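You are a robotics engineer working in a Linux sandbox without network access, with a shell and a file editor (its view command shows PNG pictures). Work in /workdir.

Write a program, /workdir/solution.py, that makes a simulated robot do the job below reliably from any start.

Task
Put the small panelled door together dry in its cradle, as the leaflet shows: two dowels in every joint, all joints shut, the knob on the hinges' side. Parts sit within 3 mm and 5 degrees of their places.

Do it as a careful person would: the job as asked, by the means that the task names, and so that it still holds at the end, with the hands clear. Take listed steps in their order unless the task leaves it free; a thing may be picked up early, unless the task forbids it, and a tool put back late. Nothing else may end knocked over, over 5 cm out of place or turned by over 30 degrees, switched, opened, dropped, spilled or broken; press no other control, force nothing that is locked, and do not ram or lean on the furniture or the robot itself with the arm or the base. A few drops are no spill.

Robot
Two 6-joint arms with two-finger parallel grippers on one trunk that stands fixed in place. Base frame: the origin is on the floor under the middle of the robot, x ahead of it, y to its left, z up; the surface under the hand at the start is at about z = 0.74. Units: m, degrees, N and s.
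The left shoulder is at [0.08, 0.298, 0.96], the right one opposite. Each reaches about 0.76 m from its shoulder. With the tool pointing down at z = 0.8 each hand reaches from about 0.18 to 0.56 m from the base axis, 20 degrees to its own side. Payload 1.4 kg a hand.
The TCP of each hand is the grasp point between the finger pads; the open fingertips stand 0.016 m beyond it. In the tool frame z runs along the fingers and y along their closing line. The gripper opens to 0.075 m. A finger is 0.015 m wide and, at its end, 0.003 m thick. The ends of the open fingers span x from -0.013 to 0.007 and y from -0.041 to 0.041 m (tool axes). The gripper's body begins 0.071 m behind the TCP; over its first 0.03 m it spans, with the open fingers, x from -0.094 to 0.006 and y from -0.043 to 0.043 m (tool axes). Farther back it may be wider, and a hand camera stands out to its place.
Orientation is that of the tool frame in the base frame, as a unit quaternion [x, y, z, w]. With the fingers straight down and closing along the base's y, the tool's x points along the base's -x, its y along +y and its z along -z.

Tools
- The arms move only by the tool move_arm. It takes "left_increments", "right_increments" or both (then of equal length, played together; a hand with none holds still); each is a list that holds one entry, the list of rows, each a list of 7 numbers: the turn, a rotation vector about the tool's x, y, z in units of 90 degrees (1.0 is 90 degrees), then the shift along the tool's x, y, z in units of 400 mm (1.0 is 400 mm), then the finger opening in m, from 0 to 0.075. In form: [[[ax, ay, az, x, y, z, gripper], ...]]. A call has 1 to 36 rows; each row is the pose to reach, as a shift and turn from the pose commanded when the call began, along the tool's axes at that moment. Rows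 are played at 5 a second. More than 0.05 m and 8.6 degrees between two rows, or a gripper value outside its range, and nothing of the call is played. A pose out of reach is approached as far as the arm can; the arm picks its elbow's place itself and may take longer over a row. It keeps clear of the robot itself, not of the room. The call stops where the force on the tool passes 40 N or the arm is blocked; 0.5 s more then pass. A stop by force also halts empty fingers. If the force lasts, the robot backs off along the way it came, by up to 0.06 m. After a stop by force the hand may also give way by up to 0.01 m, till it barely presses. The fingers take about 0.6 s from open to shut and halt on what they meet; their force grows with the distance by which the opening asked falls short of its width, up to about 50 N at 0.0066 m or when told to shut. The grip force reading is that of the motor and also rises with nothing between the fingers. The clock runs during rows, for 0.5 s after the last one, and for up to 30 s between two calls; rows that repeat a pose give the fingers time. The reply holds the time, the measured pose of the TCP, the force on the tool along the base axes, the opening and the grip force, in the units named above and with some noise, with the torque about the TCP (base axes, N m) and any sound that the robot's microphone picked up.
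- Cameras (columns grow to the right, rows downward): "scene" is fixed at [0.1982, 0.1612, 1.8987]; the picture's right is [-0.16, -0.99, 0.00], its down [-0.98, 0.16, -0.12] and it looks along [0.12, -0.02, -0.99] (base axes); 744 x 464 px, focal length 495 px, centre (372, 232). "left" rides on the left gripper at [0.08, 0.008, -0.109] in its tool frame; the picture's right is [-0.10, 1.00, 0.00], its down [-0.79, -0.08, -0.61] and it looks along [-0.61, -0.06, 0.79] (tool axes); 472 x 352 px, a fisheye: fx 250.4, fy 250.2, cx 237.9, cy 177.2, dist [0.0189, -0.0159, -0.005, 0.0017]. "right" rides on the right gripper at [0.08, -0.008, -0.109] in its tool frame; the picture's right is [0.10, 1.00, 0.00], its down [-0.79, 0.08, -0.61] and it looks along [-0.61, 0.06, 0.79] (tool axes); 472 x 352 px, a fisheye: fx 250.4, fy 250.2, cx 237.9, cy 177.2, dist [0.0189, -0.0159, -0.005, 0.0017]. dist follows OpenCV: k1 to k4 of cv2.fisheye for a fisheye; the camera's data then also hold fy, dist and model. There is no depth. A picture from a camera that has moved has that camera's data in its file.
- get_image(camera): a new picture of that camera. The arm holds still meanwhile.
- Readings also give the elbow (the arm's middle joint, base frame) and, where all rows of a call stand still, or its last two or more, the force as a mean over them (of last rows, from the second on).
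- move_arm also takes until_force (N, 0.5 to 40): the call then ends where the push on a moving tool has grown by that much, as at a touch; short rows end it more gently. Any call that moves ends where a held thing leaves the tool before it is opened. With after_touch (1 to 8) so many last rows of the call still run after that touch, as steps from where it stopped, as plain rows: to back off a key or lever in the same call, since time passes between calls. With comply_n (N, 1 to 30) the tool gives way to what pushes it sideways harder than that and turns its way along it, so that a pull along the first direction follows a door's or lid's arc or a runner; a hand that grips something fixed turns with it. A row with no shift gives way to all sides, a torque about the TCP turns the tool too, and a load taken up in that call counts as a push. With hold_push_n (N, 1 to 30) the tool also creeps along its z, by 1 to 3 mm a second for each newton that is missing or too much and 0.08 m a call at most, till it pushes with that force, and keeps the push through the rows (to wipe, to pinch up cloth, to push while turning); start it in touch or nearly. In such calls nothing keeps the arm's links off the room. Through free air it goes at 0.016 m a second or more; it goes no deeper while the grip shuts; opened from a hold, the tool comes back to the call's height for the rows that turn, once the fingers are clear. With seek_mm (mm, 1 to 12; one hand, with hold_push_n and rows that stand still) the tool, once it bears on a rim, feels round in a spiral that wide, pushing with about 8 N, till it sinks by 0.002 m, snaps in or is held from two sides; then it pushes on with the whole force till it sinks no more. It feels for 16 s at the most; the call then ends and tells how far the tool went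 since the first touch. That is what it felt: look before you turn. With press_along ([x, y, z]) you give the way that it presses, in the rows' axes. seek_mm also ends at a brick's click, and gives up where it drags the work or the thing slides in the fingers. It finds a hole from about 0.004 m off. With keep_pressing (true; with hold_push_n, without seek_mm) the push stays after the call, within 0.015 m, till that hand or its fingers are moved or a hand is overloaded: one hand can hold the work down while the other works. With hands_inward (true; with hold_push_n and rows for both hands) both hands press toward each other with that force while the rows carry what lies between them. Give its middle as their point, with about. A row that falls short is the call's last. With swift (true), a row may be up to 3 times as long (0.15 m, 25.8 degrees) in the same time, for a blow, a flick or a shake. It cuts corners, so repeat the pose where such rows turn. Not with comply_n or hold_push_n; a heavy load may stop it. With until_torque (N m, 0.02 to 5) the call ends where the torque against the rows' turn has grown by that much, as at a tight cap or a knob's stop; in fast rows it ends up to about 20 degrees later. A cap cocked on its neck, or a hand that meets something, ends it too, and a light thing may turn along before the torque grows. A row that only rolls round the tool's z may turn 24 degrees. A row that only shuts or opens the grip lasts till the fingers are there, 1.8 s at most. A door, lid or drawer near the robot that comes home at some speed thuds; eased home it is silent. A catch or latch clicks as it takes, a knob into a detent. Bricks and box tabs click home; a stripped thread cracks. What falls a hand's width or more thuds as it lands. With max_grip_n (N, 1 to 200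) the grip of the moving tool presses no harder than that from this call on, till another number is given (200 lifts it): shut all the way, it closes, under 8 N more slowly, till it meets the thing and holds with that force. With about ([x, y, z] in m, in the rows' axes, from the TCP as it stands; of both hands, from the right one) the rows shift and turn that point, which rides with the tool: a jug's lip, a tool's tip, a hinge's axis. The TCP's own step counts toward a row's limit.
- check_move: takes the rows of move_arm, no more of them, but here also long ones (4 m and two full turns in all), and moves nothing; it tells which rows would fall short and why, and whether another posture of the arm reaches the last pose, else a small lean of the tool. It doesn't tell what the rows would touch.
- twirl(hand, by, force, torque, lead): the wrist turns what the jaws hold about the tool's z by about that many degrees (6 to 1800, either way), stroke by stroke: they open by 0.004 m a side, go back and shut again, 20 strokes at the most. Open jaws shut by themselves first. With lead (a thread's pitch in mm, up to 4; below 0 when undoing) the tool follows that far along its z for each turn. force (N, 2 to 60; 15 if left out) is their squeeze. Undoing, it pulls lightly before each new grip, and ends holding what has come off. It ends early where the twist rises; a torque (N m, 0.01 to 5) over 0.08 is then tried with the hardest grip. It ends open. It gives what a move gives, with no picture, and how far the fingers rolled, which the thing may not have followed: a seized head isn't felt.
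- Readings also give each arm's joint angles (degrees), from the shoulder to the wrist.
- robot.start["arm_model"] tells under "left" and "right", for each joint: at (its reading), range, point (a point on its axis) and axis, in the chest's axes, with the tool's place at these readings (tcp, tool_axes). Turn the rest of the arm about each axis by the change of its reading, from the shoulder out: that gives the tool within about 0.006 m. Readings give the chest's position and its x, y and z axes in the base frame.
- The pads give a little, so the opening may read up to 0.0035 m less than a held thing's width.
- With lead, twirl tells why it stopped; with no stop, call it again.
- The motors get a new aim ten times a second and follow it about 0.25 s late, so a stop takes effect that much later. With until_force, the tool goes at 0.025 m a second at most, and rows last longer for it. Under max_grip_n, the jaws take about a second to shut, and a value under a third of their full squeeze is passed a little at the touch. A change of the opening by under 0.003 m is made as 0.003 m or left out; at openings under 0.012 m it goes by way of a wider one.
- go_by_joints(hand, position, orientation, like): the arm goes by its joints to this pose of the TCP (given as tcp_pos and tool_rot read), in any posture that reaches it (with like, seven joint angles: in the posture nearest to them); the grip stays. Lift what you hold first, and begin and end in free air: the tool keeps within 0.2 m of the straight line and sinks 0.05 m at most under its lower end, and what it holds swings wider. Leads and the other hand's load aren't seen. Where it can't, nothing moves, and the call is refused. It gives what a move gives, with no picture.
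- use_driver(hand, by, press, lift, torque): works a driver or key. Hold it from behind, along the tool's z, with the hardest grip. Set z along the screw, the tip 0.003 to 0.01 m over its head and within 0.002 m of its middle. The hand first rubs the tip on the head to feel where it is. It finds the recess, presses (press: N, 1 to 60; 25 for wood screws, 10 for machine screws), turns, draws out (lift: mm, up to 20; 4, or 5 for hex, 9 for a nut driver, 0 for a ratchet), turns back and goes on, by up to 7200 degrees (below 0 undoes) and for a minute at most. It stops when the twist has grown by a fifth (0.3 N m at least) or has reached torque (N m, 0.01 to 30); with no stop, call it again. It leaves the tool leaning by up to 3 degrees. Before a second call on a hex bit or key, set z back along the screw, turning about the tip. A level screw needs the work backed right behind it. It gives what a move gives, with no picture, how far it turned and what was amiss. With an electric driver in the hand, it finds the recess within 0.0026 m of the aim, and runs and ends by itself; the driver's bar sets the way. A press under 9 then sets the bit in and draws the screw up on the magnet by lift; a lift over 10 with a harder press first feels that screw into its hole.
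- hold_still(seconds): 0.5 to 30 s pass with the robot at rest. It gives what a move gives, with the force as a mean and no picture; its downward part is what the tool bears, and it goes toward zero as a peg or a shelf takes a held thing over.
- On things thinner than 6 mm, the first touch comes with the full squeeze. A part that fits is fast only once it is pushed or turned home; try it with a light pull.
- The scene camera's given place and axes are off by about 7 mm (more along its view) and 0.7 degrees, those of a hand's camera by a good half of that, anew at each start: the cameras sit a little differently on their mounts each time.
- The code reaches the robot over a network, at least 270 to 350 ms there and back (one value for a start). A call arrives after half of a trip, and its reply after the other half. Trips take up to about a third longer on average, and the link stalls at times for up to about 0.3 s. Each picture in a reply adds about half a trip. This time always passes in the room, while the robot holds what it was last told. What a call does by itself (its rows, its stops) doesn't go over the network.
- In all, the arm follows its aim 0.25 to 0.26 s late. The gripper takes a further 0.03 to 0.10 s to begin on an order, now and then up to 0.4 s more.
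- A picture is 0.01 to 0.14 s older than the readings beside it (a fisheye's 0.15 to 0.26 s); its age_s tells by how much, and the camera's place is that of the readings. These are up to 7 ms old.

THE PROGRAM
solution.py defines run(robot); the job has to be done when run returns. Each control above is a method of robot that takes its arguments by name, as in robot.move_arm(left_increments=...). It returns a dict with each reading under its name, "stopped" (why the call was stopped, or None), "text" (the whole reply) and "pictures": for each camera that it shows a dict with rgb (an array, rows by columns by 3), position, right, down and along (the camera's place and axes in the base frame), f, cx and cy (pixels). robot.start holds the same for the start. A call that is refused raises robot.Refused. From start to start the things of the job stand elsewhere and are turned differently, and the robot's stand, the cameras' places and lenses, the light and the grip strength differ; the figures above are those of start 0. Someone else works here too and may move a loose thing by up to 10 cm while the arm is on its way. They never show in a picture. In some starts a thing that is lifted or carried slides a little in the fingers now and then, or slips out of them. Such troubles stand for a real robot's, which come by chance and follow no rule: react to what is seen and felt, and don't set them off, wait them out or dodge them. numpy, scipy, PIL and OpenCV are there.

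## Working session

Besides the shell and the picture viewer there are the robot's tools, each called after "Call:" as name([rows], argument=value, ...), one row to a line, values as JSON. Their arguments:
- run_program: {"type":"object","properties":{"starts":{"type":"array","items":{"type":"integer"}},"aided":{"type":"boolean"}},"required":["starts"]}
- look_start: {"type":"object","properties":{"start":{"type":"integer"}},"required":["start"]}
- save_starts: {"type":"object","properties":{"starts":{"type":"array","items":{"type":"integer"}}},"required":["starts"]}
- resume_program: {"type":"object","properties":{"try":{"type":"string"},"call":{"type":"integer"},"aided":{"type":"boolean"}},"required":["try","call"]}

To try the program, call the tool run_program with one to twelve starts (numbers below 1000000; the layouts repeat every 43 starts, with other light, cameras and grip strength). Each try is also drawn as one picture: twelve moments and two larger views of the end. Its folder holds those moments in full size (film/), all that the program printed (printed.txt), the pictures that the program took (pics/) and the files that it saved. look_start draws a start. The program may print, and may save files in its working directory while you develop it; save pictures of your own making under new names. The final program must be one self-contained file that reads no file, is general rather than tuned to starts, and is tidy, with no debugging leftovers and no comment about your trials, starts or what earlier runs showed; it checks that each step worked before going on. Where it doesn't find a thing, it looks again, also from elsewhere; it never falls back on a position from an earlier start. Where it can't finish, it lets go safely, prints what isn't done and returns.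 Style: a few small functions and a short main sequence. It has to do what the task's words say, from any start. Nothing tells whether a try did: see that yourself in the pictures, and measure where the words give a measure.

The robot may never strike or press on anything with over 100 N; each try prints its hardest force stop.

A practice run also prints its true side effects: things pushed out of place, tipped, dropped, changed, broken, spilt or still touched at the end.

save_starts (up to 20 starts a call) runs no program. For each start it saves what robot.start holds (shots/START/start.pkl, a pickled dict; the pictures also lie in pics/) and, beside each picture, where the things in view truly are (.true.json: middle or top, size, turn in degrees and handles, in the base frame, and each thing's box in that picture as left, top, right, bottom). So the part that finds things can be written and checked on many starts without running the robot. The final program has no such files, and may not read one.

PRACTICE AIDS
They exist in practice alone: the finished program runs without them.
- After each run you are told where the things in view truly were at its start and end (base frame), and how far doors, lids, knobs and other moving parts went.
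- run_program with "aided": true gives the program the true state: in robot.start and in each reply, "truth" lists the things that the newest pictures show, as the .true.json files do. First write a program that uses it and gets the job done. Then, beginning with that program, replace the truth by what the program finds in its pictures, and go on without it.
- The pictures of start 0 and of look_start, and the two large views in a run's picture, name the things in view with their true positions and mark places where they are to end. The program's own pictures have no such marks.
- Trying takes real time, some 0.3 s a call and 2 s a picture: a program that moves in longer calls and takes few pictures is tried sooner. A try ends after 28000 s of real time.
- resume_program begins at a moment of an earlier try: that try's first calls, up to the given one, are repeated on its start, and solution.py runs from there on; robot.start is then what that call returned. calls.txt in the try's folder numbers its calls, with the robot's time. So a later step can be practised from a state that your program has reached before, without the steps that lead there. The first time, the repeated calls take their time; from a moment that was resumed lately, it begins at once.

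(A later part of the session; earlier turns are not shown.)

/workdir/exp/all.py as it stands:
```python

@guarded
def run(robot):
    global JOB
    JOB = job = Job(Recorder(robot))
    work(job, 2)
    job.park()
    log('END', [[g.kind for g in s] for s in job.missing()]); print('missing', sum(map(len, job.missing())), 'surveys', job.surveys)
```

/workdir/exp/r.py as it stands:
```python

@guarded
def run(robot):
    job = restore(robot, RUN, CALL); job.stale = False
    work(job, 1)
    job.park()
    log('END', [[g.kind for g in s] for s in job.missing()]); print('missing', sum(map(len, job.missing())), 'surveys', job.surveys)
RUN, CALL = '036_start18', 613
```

```bash
cd /workdir && echo 64; ./L 042_start64 | grep -A14 "MOVE @787"; ./L 042_start64 | grep "^stock"; echo 52; ./L 042_start52 | grep "^stock\|MOVE.*dowel" | cut -c1-330; echo 54; ./L 042_start54 | grep -A9 "MOVE @438";  grep "^stock\|TROUBLE\|AGAIN\|    panel\|    earlier panel" runs/042_start54/log.txt | cut -c1-250
```

```text
64
MOVE @787 right dowel [  89.1 -262.8    5. ] yaw 16 pitch -0 -> table [-128.4   13.     4.6] yaw 90 pitch -0 cost 14.2
  hover [-2.9 -1.6 -0.1  0.  -0.   0.9] 0.53 41
  hover [-2.9 -1.6 -0.1  0.  -0.   1. ] 0.53 41
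  shut 8.6 [-0.7 -1.5 -0.9 -0.1  0.   0.1]
  load [-0.2  0.4 -0.   0.1  0.  -0.1] 0.54 11
  load [ 0.3 -0.   0.5 -0.  -0.1 -0. ] 0.31 25
  SLID [ 0.3 -0.1  6.8 -0.   1.4  0. ] 0.36
  TURNED [np.float64(0.35), np.float64(0.41), np.float64(0.27), np.float64(0.19), np.float64(0.28), np.float64(0.56), np.float64(0.56), np.float64(0.52), np.float64(0.52)
  trouble in a move: the dowel has turned in the fingers
TROUBLE there is no room for the dowel @ 803
END [['dowel'], ['knob stile']]
stock [('lea', 225, -271, 10), ('rac', 20, -325, 11), ('kno', -194, -270, 23), ('sta', -100, 298, 14), ('pan', -83, 240, 66), ('pan', -116, 356, 66), ('mid', -90, 12, 55)
52
stock [('lea', 174, -278, 10), ('rac', 20, -325, 11), ('kno', -135, -60, 23), ('sta', -105, 269, 14), ('pan', -101, 209, 66), ('pan', -108, 329, 66), ('mid', 28, 295, 55)
MOVE @78 left dowel [ 71.4 -56.5  20.6] yaw -14 pitch 32 -> [  0. 136.  45.] yaw -0 pitch 32 cost 4.8
MOVE @116 left dowel [ 108.2 -104.9   20.5] yaw -4 pitch 44 -> [   0. -114.   45.] yaw -30 pitch 44 cost 6.3
MOVE @153 right dowel [  86.  -274.5   20.6] yaw 3 pitch 32 -> [   0. -136.   45.] yaw 45 pitch 32 cost 5.1
MOVE @191 left dowel [-129.4 -247.7   20.2] yaw -55 pitch 20 -> [  0. 114.  45.] yaw -0 pitch 20 cost 3.4
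MOVE @231 left dowel [-208.8  -84.6   20. ] yaw -27 pitch 20 -> [ 0. 11. 45.] yaw -15 pitch 20 cost 3.3
MOVE @267 left dowel [-177.1 -320.    20.1] yaw -60 pitch 20 -> [  0. -11.  45.] yaw -0 pitch 20 cost 3.3
MOVE @571 right dowel [  93.3 -408.5   21. ] yaw 11 pitch 32 -> [   0. -136.  155.] yaw 30 pitch 32 cost 5.0
MOVE @611 left dowel [ -97.4 -307.9   20.3] yaw -42 pitch 32 -> [  0. 136. 155.] yaw -0 pitch 32 cost 4.6
MOVE @649 left dowel [-148.8 -368.5   20.1] yaw -59 pitch 32 -> [  0. -11. 155.] yaw -45 pitch 32 cost 5.1
MOVE @684 left dowel [ -80.9 -423.1   20.4] yaw -59 pitch 53 -> [   0. -114.  155.] yaw -60 pitch 53 cost 9.5
MOVE @723 right dowel [ -22.7 -467.2   20.3] yaw 11 pitch 20 -> table [-220.5 -126.9   20. ] yaw 60 pitch 20 cost 1.0
MOVE @749 left dowel [-220.2 -127.    20. ] yaw -45 pitch 20 -> [  0.  11. 155.] yaw -60 pitch 20 cost 4.1
stock [('lea', 173, -278, 10), ('rac', 20, -325, 11), ('kno', -135, -60, 23), ('sta', -105, 269, 14), ('dow', 126, -149, 20)] 5 dowels 1
stock [('lea', 173, -279, 10), ('rac', 20, -325, 11), ('kno', -135, -61, 23), ('sta', -105, 269, 14), ('dow', 126, -149, 21)] 5 dowels 1
54
MOVE @438 left panel [-152.9  328.    66.5] yaw 117 pitch -32 -> [  0.  -62.5  99. ] yaw 90 pitch -32 cost 11.2
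  hover [ 3.4  1.7 -0.2  0.9 -1.8 -0.9] 0.41 167
  hover [ 3.3  1.7 -0.2  0.9 -1.8 -0.8] 0.4 167
  shut 4.0 [-0.  -0.   0.3 -0.  -0.2  0.2]
  load [ 0.2 -0.  -0.2  0.4 -0.  -0.1] 0.73 106
  trouble in a move: the left arm does not reach there
  set down [-0.1  0.1 -0.4  0.1 -0.1  0.1]
TROUBLE the left arm does not reach there @ 465
left 10 22 [-449.4  223.6  220.7] [-0.   0.7 -0.9 -3.   2.5 -0.3]
  truth new 503 hinge stile [495.  70. 762.] -90.0 0
    panel 0.61 1525
    panel 0.6 1351
stock [('lea', 224, -206, 10), ('rac', 20, -325, 11), ('kno', -236, -98, 23), ('sta', -126, 274, 14), ('pan', -99, 220, 67), ('pan', -153, 328, 66), ('mid', 31, 239, 55), ('end', 143, -12, 55), ('end', 102, 243, 55), ('dow', -75, -190, 20), ('dow', -
TROUBLE the left arm does not reach there @ 465
    earlier panel [-98.  220.4  66.6] 0.64 False
    earlier panel [-149.   328.5   66.2] 0.27 False
    panel 0.63 1191
    panel 0.32 554
stock [('lea', 224, -207, 10), ('rac', 20, -325, 11), ('kno', -236, -98, 23), ('sta', -124, 275, 14), ('dow', -125, -424, 20), ('dow', 122, -270, 20), ('dow', -101, -301, 20), ('dow', 47, -510, 20), ('dow', -17, -491, 19), ('dow', 119, -457, 20), ('p
TROUBLE a panel is missing @ 545
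    earlier panel [-97.9 220.9  66.4] 0.65 False
    panel 0.68 1142
    panel 0.36 1070
stock [('lea', 224, -206, 10), ('rac', 20, -325, 11), ('kno', -236, -98, 23), ('sta', -124, 275, 14), ('dow', -125, -425, 20), ('dow', 122, -270, 20), ('dow', -102, -301, 21), ('dow', 47, -510, 21), ('dow', -18, -490, 21), ('dow', 118, -457, 21), ('p
TROUBLE no hand gets at the middle rail @ 1084
```

```bash
cd /workdir; wc -l src/*.py exp/dev.py exp/all.py exp/r.py; cat src/a_geom.py src/b_see.py
```

```text
   374 src/a_geom.py
   193 src/b_see.py
   307 src/c_hand.py
    30 src/d_survey.py
   239 src/e_find.py
   315 src/f_plan.py
   439 src/g_work.py
    79 exp/dev.py
     8 exp/all.py
     8 exp/r.py
  1992 total
"""Puts the small panelled door together in its cradle.

All places are kept in the bench frame: origin on the table under the middle of the cradle, y along the
cradle, z up. Things are found and followed by fitting their edges to the pictures.
"""
from contextlib import suppress
from dataclasses import dataclass, field, replace
from functools import cached_property, lru_cache
from itertools import cycle, islice, product

import cv2
import numpy as np
from scipy import ndimage
from scipy.optimize import least_squares
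from scipy.spatial import ConvexHull
from scipy.spatial.transform import Rotation

MM = 0.001
DEG = np.pi / 180
UP = np.array([0.0, 0.0, 1.0])


class Trouble(Exception):
    """A step did not work."""


class NoWay(Trouble):
    """An arm cannot get somewhere."""


class Stopped(Trouble):
    """An arm met more resistance than the robot lets it push against."""


# ---------------------------------------------------------------- poses

def rx(a):
    c, s = np.cos(a), np.sin(a)
    return np.array([[1, 0, 0], [0, c, -s], [0, s, c]])


def ry(a):
    c, s = np.cos(a), np.sin(a)
    return np.array([[c, 0, s], [0, 1, 0], [-s, 0, c]])


def rz(a):
    c, s = np.cos(a), np.sin(a)
    return np.array([[c, -s, 0], [s, c, 0], [0, 0, 1]])


def pose(R=np.eye(3), p=(0, 0, 0)):
    T = np.eye(4)
    T[:3, :3], T[:3, 3] = R, p
    return T


def inv(T):
    return pose(T[:3, :3].T, -T[:3, :3].T @ T[:3, 3])


def twist(x):
    """The pose for a shift and a rotation vector."""
    return pose(cv2.Rodrigues(np.array(x[3:], float))[0], x[:3])


def twists(rows):
    poses = np.tile(np.eye(4), (len(rows), 1, 1))
    poses[:, :3, :3], poses[:, :3, 3] = Rotation.from_rotvec(rows[:, 3:]).as_matrix(), rows[:, :3]
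    return poses


def untwist(T):
    return np.r_[T[:3, 3], Rotation.from_matrix(T[:3, :3]).as_rotvec()]


def offset(A, B):
    """Shift and rotation vector that lead from A to B, in the outer axes."""
    return untwist(pose(B[:3, :3] @ A[:3, :3].T, B[:3, 3] - A[:3, 3]))


def shifted(T, d):
    return pose(T[:3, :3], T[:3, 3] + d)


def turned(T, point, turn):
    """A pose turned about a point by a rotation vector."""
    return pose(p=point) @ twist(np.r_[0, 0, 0, turn]) @ pose(p=-point) @ T


def levelled(T):
    """The upright pose at the same place whose y has the same heading."""
    return pose(rz(np.arctan2(-T[0, 1], T[1, 1])), T[:3, 3])


def carry(T, points):
    """Points moved by a pose, or by each of many."""
    points = np.asarray(points)
    return points @ np.swapaxes(T[..., :3, :3], -1, -2) + (T[:, None, :3, 3] if T.ndim > 2 else T[:3, 3])


def length(v):
    return np.linalg.norm(v, axis=-1)


def pointing(yaw, pitch, roll=0.0):
    """Tool axes: fingers down, leaning by pitch towards the heading yaw."""
    return rz(yaw) @ ry(-pitch) @ rx(roll) @ np.diag([-1.0, 1.0, -1.0])


# ---------------------------------------------------------------- an arm, from its foot

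JOINT_LOW = np.array([-148, -88, -62, -178, -88, -118]) * DEG
JOINT_HIGH = np.array([148, 118, 85, -2, 88, 118]) * DEG
WRIST_TO_TCP = np.array([0.044, 0, 0.1663])


def links(q):
    """The tool's pose, a point on each joint's axis, and these axes."""
    turret = rz(q[0])
    shoulder = turret @ [0.02, 0, 0]
    elbow = shoulder + turret @ ry(q[1]) @ [0, 0, 0.264]
    wrist = elbow + turret @ ry(q[1] + q[2]) @ [0.245, 0, 0.06]
    pitched = turret @ ry(q[1] + q[2] + q[3])
    centre = wrist + pitched @ [0, 0, -0.074]
    R = pitched @ rx(q[4]) @ rz(q[5]) @ pointing(0, 0)
    return (pose(R, centre + R @ WRIST_TO_TCP), np.array([0 * UP, shoulder, elbow, wrist, centre, centre]),
            np.array([UP, turret[:, 1], turret[:, 1], turret[:, 1], pitched[:, 0], -R[:, 2]]))


def forward(q):
    return links(q)[0]


def jacobian(q):
    T, points, axes = links(q)
    return np.vstack([np.cross(axes, T[:3, 3] - points).T, axes.T])


def inverse(T):
    """Joint angles for a tool pose, or for each of many; the elbow is straight where a pose is too far."""
    x, y, z = (T[..., :3, 3] - T[..., :3, :3] @ WRIST_TO_TCP).T
    turn = np.arctan2(y, x)
    ahead, left, up = np.moveaxis(T[..., :3, :3] * (-1, 1, -1), (-2, -1), (0, 1))
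    ahead, left = np.cos(turn) * ahead + np.sin(turn) * left, np.cos(turn) * left - np.sin(turn) * ahead
    pitch = np.arctan2(ahead[2], up[2])
    out, high = np.hypot(x, y) - 0.02 + 0.074 * np.sin(pitch), z + 0.074 * np.cos(pitch)
    upper, lower = 0.264, np.hypot(0.245, 0.06)
    bend = np.arccos(np.clip((out ** 2 + high ** 2 - upper ** 2 - lower ** 2) / (2 * upper * lower), -1, 1))
    shoulder = np.arctan2(out, high) - np.arctan2(lower * np.sin(bend), upper + lower * np.cos(bend))
    elbow = bend - np.arctan2(0.245, 0.06)
    return np.array([turn, shoulder, elbow, pitch - shoulder - elbow,
                     np.arcsin(np.clip(-left[2], -1, 1)), np.arctan2(left[0], left[1])]).T


def room(q):
    """The least angle that any joint has left."""
    return np.minimum(q - JOINT_LOW, JOINT_HIGH - q).min(-1)


def weight_torques(q):
    """About what each joint bears of the arm's own weight."""
    T, points, axes = links(q)
    centres = np.vstack([(points[1:5] + points[2:6]) / 2, carry(T, [-0.035, 0, -0.095])])
    weights = np.triu(np.ones((6, 5)), -1) * [14.4, 9.6, 4.6, 3.9, 7.4]
    levers = weights @ centres - weights.sum(1)[:, None] * points
    return levers[:, 0] * axes[:, 1] - levers[:, 1] * axes[:, 0]


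# ---------------------------------------------------------------- shapes, given in mm

def line(a, b, step=4):
    """Samples of a straight edge: rows of point and direction."""
    a, span = np.array(a, float), np.subtract(b, a)
    n = max(1, round(length(span) / step))
    return np.c_[(a + span * (np.arange(n)[:, None] + 0.5) / n) * MM, np.tile(span / length(span), (n, 1))]


def chain(points, step=4):
    return np.vstack([line(a, b, step) for a, b in zip(points, points[1:])])


def rectangle(x0, x1, y0, y1, z, step=4):
    return chain([(x0, y0, z), (x1, y0, z), (x1, y1, z), (x0, y1, z), (x0, y0, z)], step)


def ring(x, y, z, radius, n=14):
    a = (np.arange(n) + 0.5) * 2 * np.pi / n
    return np.c_[np.c_[x + radius * np.cos(a), y + radius * np.sin(a), z + 0 * a] * MM, -np.sin(a), np.cos(a), 0 * a]


def box_edges(x0, x1, y0, y1, z0, z1, step=4):
    posts = [line((x, y, z0), (x, y, z1), step) for x in (x0, x1) for y in (y0, y1)]
    return np.vstack([rectangle(x0, x1, y0, y1, z0, step), rectangle(x0, x1, y0, y1, z1, step), *posts])


def hull(points):
    """A convex solid as twelve planes."""
    return np.resize(np.unique(ConvexHull(np.array(points) * MM).equations.round(6), axis=0), (12, 4))


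def box(x0, x1, y0, y1, z0, z1):
    return hull(list(product((x0, x1), (y0, y1), (z0, z1))))


def rod(x, y, radius, z0, z1):
    return hull([(x + radius * np.cos(a), y + radius * np.sin(a), z)
                 for a in np.arange(10) * np.pi / 5 for z in (z0, z1)])


def distance(solids, points):
    """How far each point lies from the nearest solid at least; below zero inside."""
    return np.min([(planes[:, :3] @ points.T + planes[:, 3:]).max(0) for planes in solids], axis=0)


def hidden(eye, points, solids, grown):
    """Which points lie behind the solids when these are grown by so much?"""
    out = np.zeros(len(points), bool)
    for planes in solids:
        rate = planes[:, :3] @ (points - eye).T
        rate[rate == 0] = 1e-12
        meets = (grown - planes[:, :3] @ eye - planes[:, 3])[:, None] / rate
        out |= np.where(rate < 0, meets, 0).max(0).clip(0) < np.where(rate < 0, 1, meets).min(0).clip(None, 1)
    return out


class Shape:
    """Convex solids, the edges that show in pictures, and points that outline it for clearances."""

    def __init__(self, boxes, edges=None, solids=(), outline=()):
        self.solids = np.array([box(*b) for b in boxes] + list(solids))
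        self.edges = np.vstack(edges or [box_edges(*b) for b in boxes])
        self.points = np.vstack([box_edges(*b, step=5) for b in boxes] + list(outline))[:, :3]


JOINTS = (-125, 0, 125)
HOLES = [joint + side for joint in JOINTS for side in (-11, 11)]
STILE_TOP, RAIL_TOP = 45, 155


def cradle_shape():
    """The cradle, with the edges of the table's rim."""
    boxes, edges = [], [rectangle(-255, 415.5, -605.5, 602, 0, 20)]
    for s in (-1, 1):
        boxes += [(-40, 40, s * 151, s * 170, 0, 28.2), (s * 28.2, s * 40, -170, 170, 0, 6)]
        edges += [line((-40, s * 170, z), (40, s * 170, z), 6) for z in (0, 28.2)]
        for t, (near, far) in product((-1, 1), ((33.1, 57), (126.3, 170))):
            boxes += [(t * 13, t * 40, s * near, s * far, 0, 28.2)]
            top = [(13, near), (40, near), (40, far)] + [(13, far)] * (far < 170)
            edges += [chain([(t * x, s * y, 28.2) for x, y in top], 6)]
            edges += [line((t * 40, s * y, 6), (t * 40, s * y, 28.2), 6) for y in (near, far)]
        edges += [line((s * x, a, 6), (s * x, a + 66, 6), 7) for x in (28.2, 40) for a in (-125, -33, 59)]
    return Shape(boxes, edges)


def hinge_stile_shape():
    edges = [rectangle(-12, 12, -150, 150, 22.5, 5)] + [ring(0, y, 22.5, 5.1) for y in HOLES]
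    edges += [rectangle(-3, 3, s * 19.2, s * 106, 22.5, 7) for s in (-1, 1)]
    return Shape([(-12, 12, -150, 150, -22.5, 22.5)], edges)


def rack_shape():
    holes = [ring(x, y, 11, 5.4, 8) for x in (-22.5, 22.5) for y in range(-90, 91, 36)]
    return Shape([(-43, 43, -110, 110, -11, 11)], [box_edges(-43, 43, -110, 110, -11, 11, 7)] + holes)


def rail_shape(grooves):
    edges = [box_edges(-12, 12, -25, 25, -55, 55, 3)] + [ring(0, y, z, 5.1) for y in (-11, 11) for z in (-55, 55)]
    for s, z in product(grooves, (-55, 55)):
        edges += [chain([(-3, s * 25, z), (-3, s * 19, z), (3, s * 19, z), (3, s * 25, z)], 2),
                  line((np.sign(z) * 3, s * 25, -55), (np.sign(z) * 3, s * 25, 55), 5)]
    return Shape([(-12, 12, -25, 25, -55, 55)], edges)


def panel_shape():
    """A board that is chamfered round its upper and lower ends."""
    boxes = [(-2.5, 2.5, -43, 43, -58, 58), (-1.3, 1.3, -41.8, 41.8, -60, 60)]
    corners = [line((-1.2, y, z), (1.2, y, z), 0.5) for b in boxes for y in b[2:4] for z in b[4:]]
    return Shape(boxes, [box_edges(*boxes[0])] + [rectangle(*boxes[1][:4], z) for z in (-60, 60)] + corners)


KNOB = pose(ry(90 * DEG), (-28 * MM, 0, 3 * MM))
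LEAFLET = [(-10, -211.5, -10), (-10, 211.5, -10), (135, 211.5, 258), (135, -211.5, 258)]
SHAPES = {
    'cradle': cradle_shape(),
    'hinge stile': hinge_stile_shape(),
    'rack': rack_shape(),
    'dowel': Shape([], [ring(0, 0, 20, 3.9, 12), ring(0, 0, -18.8, 4.7, 12), line((0, -5, -17), (0, -5, 17), 2.5),
                        line((0, 5, -17), (0, 5, 17), 2.5)],
                   [rod(0, 0, 5.1, -20, 20)], [ring(0, 0, z, 5, 8) for z in range(-20, 21, 5)]),
    'rail': rail_shape([]),
    'end rail': rail_shape([1]),
    'middle rail': rail_shape([-1, 1]),
    'panel': panel_shape(),
    'knob stile': Shape([(-12, 12, -150, 150, -22.5, 22.5), (-34, -12, -11, 11, -8, 14)],
                        [box_edges(-12, 12, -150, 150, -22.5, 22.5, 5)]),
    'knob': Shape([(-5, 5, -5, 5, -2, 2)], [line((0, y, -2), (0, y, 2), 0.4) for y in (-11, 11)]),
    'stand': Shape([(-30, 30, -115, 115, -14, 14)], [box_edges(-30, 30, -115, 115, -14, 14, 6)]),
    'leaflet': Shape([], [chain(LEAFLET + LEAFLET[:1], 15)], [hull(LEAFLET + [(260, y, -10) for y in (-212, 212)])],
                     [chain(LEAFLET + LEAFLET[:1], 8)]),
    'trunk': Shape([(-60, 161, -422, 422, 783, 850), (10, 115, 250, 350, 850, 1000), (10, 115, -350, -250, 850, 1000)]),
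}

FINGER_BACK = [(13.5, 3.0), (6.5, 4.3), (-7.5, 6.9), (-12.5, 8.1), (-17.5, 10.0), (-27.5, 14.0), (-47.5, 22.6)]


@lru_cache(None)
def gripper_shape(opening):
    """The gripper with its camera at an opening given in mm."""
    solids, outline, edges = [], [], []
    for s in (-1, 1):
        def section(z, thick):
            return [(x, s * (opening / 2 + y), z) for x, y in ((6.7, 0), (6.7, thick), (z - 18, thick), (z - 18, 0))]
        for a, b in (((16, 3), (-12, 8)), ((-12, 8), (-52, 25)), ((-52, 25), (-71, 26))):
            solids += [hull(section(*a) + section(*b))]
            outline += [line(p, q) for p, q in zip(section(*a), section(*b))]
        outline += [chain(section(16, 3) + section(16, 3)[:1], 3)]
        edges += [chain([(6.5, s * (opening / 2 + y), z) for z, y in FINGER_BACK], 2),
                  line((-11.3, s * opening / 2, 5), (-31.4, s * (opening / 2 + 1.2), -14), 2),
                  line((6.5, s * (opening / 2 + 1), 15.5), (6.5, s * (opening / 2 + 2), 15.5), 0.15)]
    boxes = [(-94, 7, -45, 45, -101, -66), (-90, 0, -45, 45, -210, -101), (0, 65, -15, 15, -150, -118),
             (65, 108, -25, 25, -145, -100)]
    shape = Shape([], edges, solids + [box(*b) for b in boxes], outline + [box_edges(*b, step=9) for b in boxes])
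    shape.seen = shape.solids[:-2]
    return shape


def facing(kind, poses, eye):
    """The poses, those of round things turned so that x and z point to the eye's side."""
    if kind in ('dowel', 'knob'):
        poses, sight = poses.copy(), eye - poses[..., :3, 3]
        poses[..., :3, 2] *= np.where((poses[..., :3, 2] * sight).sum(-1, keepdims=True) < 0, -1, 1)
        side = np.cross(poses[..., :3, 2], sight)
        poses[..., :3, 1] = side / length(side)[..., None]
        poses[..., :3, 0] = np.cross(poses[..., :3, 1], poses[..., :3, 2])
    return poses


@dataclass(eq=False)
class Thing:
    kind: str
    T: np.ndarray
    opening: int = 0
    shades: tuple = (0, 0)

    @property
    def shape(self):
        return gripper_shape(self.opening) if self.kind == 'gripper' else SHAPES[self.kind]

    @property
    def family(self):
        return self.kind.split()[-1]

    @property
    def at(self):
        return self.T[:3, 3]

    def solids(self):
        return self.shape.solids @ inv(self.T)

    def points(self):
        return carry(self.T, self.shape.points)

    def foot(self):
        """The point under its middle that is as low as any of it."""
        return np.r_[self.at[:2], self.points()[:, 2].min()]

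    def edges(self, eye):
        """Its edge samples that face an eye: rows of point and direction."""
        edges, T = self.shape.edges, facing(self.kind, self.T, eye)
        if self.kind != 'gripper':
            edges = edges[~hidden(carry(inv(T), eye), edges[:, :3], self.shape.solids, -0.7 * MM)]
        edges = np.c_[carry(T, edges[:, :3]), edges[:, 3:] @ T[:3, :3].T]
        return np.vstack([edges, Thing('knob', T @ KNOB).edges(eye)]) if self.kind == 'knob stile' else edges

# ---------------------------------------------------------------- pictures

class View:
    """A picture with its camera's pose T, and the gripper that shows in it."""

    def __init__(self, picture, T, gripper):
        self.rgb, self.T, self.gripper = np.asarray(picture['rgb']), T, gripper
        self.focal = np.array([picture['f'], picture['fy']])
        self.centre = np.array([picture['cx'], picture['cy']])
        self.fisheye = picture['dist']

    @property
    def eye(self):
        return self.T[:3, 3]

    def move(self, T):
        """Gives the camera another pose; its gripper goes with it."""
        self.gripper.T = T @ inv(self.T) @ self.gripper.T
        self.T = T

    @cached_property
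    def tones(self):
        """Brightness and red minus blue, in linear light."""
        light = cv2.GaussianBlur((self.rgb.astype(np.float32) / 255 + 0.02) ** 2, (0, 0), 0.6)
        return np.dstack([light.mean(-1), 1.3 * (light[..., 0] - light[..., 2])])

    @cached_property
    def warmth(self):
        """Near zero on the blue table, a third on grey things and over a half on wood."""
        colour = cv2.GaussianBlur(self.rgb.astype(np.float32), (0, 0), 0.7) + 6
        warmth = np.log(colour[..., 0] / colour[..., 2])
        return warmth - min(np.percentile(warmth, 8), -0.2)

    def strange_wood(self, known):
        """One where wood shows on the table that belongs to no known thing."""
        table = np.zeros(self.warmth.shape, np.uint8)
        cv2.fillPoly(table, [self.project(rectangle(-251, 411, -601, 598, 0, 20)[:, :3]).astype(np.int32)], 1)
        for thing in known:
            outline = cv2.convexHull(self.project(thing.points()).round().astype(np.int32))
            cv2.fillPoly(table, [outline], 0)
            cv2.polylines(table, [outline], True, 0, 3)
        return table * (self.warmth > 0.5)

    def misses(self, thing, things):
        """Does bare table show where a thing should?"""
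        points = (0.7 * thing.points() + 0.3 * thing.at)[::1 + len(thing.shape.points) // 60]
        seen = self.clear(points, [t for t in things if t is not thing])
        blue = cv2.erode((self.warmth < 0.15).astype(np.uint8), np.ones((7, 7)))
        return seen.mean() > 0.4 and sample(blue, self.project(points[seen])).mean() > 0.5

    def slopes(self, leeway):
        """Eight pictures, one under the other: how surely an edge of each direction lies within so many pixels."""
        du, dv = np.gradient(self.tones, axis=(1, 0))
        slopes = np.dstack([length(du * np.cos(a) + dv * np.sin(a)) for a in np.arange(8) * np.pi / 8])
        steepest = slopes.max(-1, keepdims=True) + 1e-9
        slopes = np.clip(8 * steepest / self.tones[..., :1] ** 0.75 - 0.4, 0, 1) * (slopes / steepest) ** 6
        slopes = cv2.dilate(slopes.astype(np.float32), np.ones((2 * leeway - 1,) * 2))
        slopes = cv2.GaussianBlur(slopes, (0, 0), leeway / 2)
        return np.vstack(np.moveaxis(105 + 150 * slopes - 105 * slopes.mean(-1, keepdims=True), -1, 0)).round().astype(np.uint8)

    def match(self, uv, run, slopes):
        """How well edges run by these pixels in these directions."""
        layer = np.round(np.arctan2(run[..., 0], -run[..., 1]) / np.pi * 8) % 8
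        return (sample(slopes, uv + layer[..., None] * (0, len(self.rgb))) / 150 - 0.7) * self.shows(uv)

    def project(self, points, T=None):
        T = self.T if T is None else T
        local = (points - T[..., None, :3, 3]) @ T[..., :3, :3]
        off_axis = np.maximum(np.hypot(local[..., 0], local[..., 1]), 1e-9)
        angle = np.minimum(np.arctan2(off_axis, local[..., 2]), 1.5)
        radius = angle * np.polyval([*self.fisheye[::-1], 1], angle ** 2)
        return local[..., :2] * (radius / off_axis)[..., None] * self.focal + self.centre

    def shows(self, uv):
        inside = np.all((uv > 4) & (uv < np.array(self.rgb.shape[1::-1]) - 5), axis=-1)
        return inside & (length(uv - self.centre) < 255)

    def clear(self, points, things):
        """Which points the view shows, past these things and its own gripper."""
        clear = self.shows(self.project(points))
        solids = np.concatenate([self.gripper.shape.seen @ inv(self.gripper.T)] + [t.solids() for t in things])
        points = points[clear]
        points = points + (self.eye - points) * (2.5 * MM / length(self.eye - points))[:, None]
        clear[clear] = ~hidden(self.eye, points, solids, 0.8 * MM)
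        return clear

    def open_edges(self, thing, others):
        """The thing's edge samples that this view can see."""
        edges = thing.edges(self.eye)
        if thing.kind == 'gripper':
            return edges
        return edges[self.clear(edges[:, :3], [t for t in others if t is not thing])]

    def find_edges(self, points, directions, reach):
        """Per edge sample: pixels that it moves across per metre, pixels to the edge found, and its strength."""
        uv = self.project(points)
        rates = np.stack([self.project(points + 1e-4 * axis) - uv for axis in np.eye(3)], -1) / 1e-4
        along = (rates @ directions[..., None])[..., 0]
        along /= length(along)[:, None] + 1e-9
        across, steps = along[:, ::-1] * [1, -1], np.arange(-reach - 1, reach + 1.01, 0.5)
        strip = uv[:, None] + steps[:, None] * across[:, None]
        profile = sum(sample(self.tones, strip + k * along[:, None], cv2.INTER_CUBIC) for k in (-1, 0, 1)) / 3
        slope = 4 * length(profile[:, 2:] - profile[:, :-2]) / profile[..., 0].mean(1)[:, None].clip(1e-3) ** 0.75
        before, here, after, steps = slope[:, :-2], slope[:, 1:-1], slope[:, 2:], steps[2:-2]
        peaks = here * ((here >= before) & (here > after))
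        best = np.arange(len(uv)), (np.minimum(peaks, 1 + 0.2 * peaks) * np.exp(-1.5 * (steps / reach) ** 2)).argmax(1)
        fine = (before - after)[best] / np.minimum((before - 2 * here + after)[best], -1e-6)
        return (across[:, None] @ rates)[:, 0], steps[best[1]] + 0.25 * fine.clip(-1, 1), peaks[best]


def sample(image, uv, how=cv2.INTER_LINEAR):
    if not uv.size:
        return np.zeros(uv.shape[:-1] + image.shape[2:])
    rows = np.resize(uv.astype(np.float32), (uv.size // 1024 + 1, 512, 2))
    found = cv2.remap(image, rows, None, how, borderMode=cv2.BORDER_REPLICATE)
    return found.reshape(-1, *image.shape[2:])[:uv.size // 2].reshape(uv.shape[:-1] + image.shape[2:])


@dataclass
class Fit:
    move: np.ndarray
    information: np.ndarray
    support: float
    samples: int


def spread(*sigmas):
    """Standard deviations of a pose, from three in mm and three in degrees."""
    return np.maximum(np.array(sigmas, float), 1e-3) * ([MM] * 3 + [DEG] * 3)


def align(group, views, others, sigma, pivot=None, reaches=(4, 3, 2, 1.5), radius=np.inf, move=np.eye(4)):
    """Finds how a group of things must move for its edges to fit the views: by about sigma, in the pivot's axes.

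    Only the edges within a radius of the pivot count. They are first sought where the given move takes them.
    """
    pivot = group[0].T if pivot is None else pivot
    seen = [(view, np.vstack([view.open_edges(thing, others) for thing in group])) for view in views]
    seen = [(view, edges[near]) for view, edges in seen if (near := length(edges[:, :3] - pivot[:3, 3]) < radius).any()]
    x = untwist(inv(pivot) @ move @ pivot)
    if not seen:
        return Fit(move, np.zeros((6, 6)), 0.0, 0)
    for reach in reaches:
        found = []
        for view, edges in seen:
            points = carry(move, edges[:, :3])
            rates, gap, strength = view.find_edges(points, edges[:, 3:] @ move[:3, :3].T, reach)
            turning = np.cross(points - carry(pivot, x[:3]), rates)
            found.append(np.c_[rates @ pivot[:3, :3], turning @ pivot[:3, :3], gap, strength])
        found = np.vstack(found)
        J, gap, trust = found[:, :6], found[:, 6], np.clip(2 * found[:, 7] - 0.4, 0, 1)
        step = np.zeros(6)
        for width in (0.8, 0.5, 0.3, 0.25):
            weight = 4 * trust / (1 + ((gap - J @ step) / (width * reach)) ** 2) ** 2
            information = J.T @ (weight[:, None] * J)
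            step = np.linalg.solve(information + np.diag(sigma ** -2.0), J.T @ (weight * gap) - x / sigma ** 2)
        x += step
        move = pivot @ twist(x) @ inv(pivot)
    return Fit(move, information, np.mean(trust * (abs(gap - J @ step) < 0.6)), len(gap))


def locate(view, landmarks, others, sigma, attempts):
    """Corrects a view's pose by the edges of things whose places are known: by the best of fits with different reaches."""
    fit = max((align(landmarks, [view], others, sigma, view.T, reaches) for reaches in attempts),
              key=lambda fit: fit.support - length(carry(fit.move, view.gripper.at) - view.gripper.at) / (100 * MM))
    view.move(inv(fit.move) @ view.T)
    return fit


CRADLE = [Thing('cradle', np.eye(4)), Thing('hinge stile', pose(p=(0, 0, 22.5 * MM)))]


def search(view, edges, pivot, doubt):
    """The move that lays edges best on a picture's, among random mixtures of the rows of doubt in the pivot's axes."""
    edges = edges[::1 + len(edges) // 300]
    run = view.project(edges[:, :3] + 1e-4 * edges[:, 3:]) - view.project(edges[:, :3])
    random, mixtures = np.random.default_rng(0), np.zeros((1, len(doubt)))
    for count, scale, leeway in ((1500, 1.3, 5), (500, 0.35, 4), (350, 0.2, 2), (250, 0.1, 1)):
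        mixtures = np.resize(mixtures, (count * len(doubt), len(doubt)))
        mixtures[30:] += scale * random.normal(size=mixtures[30:].shape)
        moves = pivot @ twists(mixtures @ doubt) @ inv(pivot)
        slopes = view.slopes(leeway)
        score = np.concatenate([view.match(view.project(carry(part, edges[:, :3])), run, slopes).mean(1)
                                for part in np.array_split(moves, 3 * len(doubt))])
        order = np.argsort(0.003 * (mixtures ** 2).sum(1) - score)[:30]
        mixtures = mixtures[order]
    return moves[order[0]]


def camera_pose(picture):
    axes = np.array([picture['right'], picture['down'], picture['along']]).T
    return pose(Rotation.from_matrix(axes).as_matrix(), picture['position'])
```

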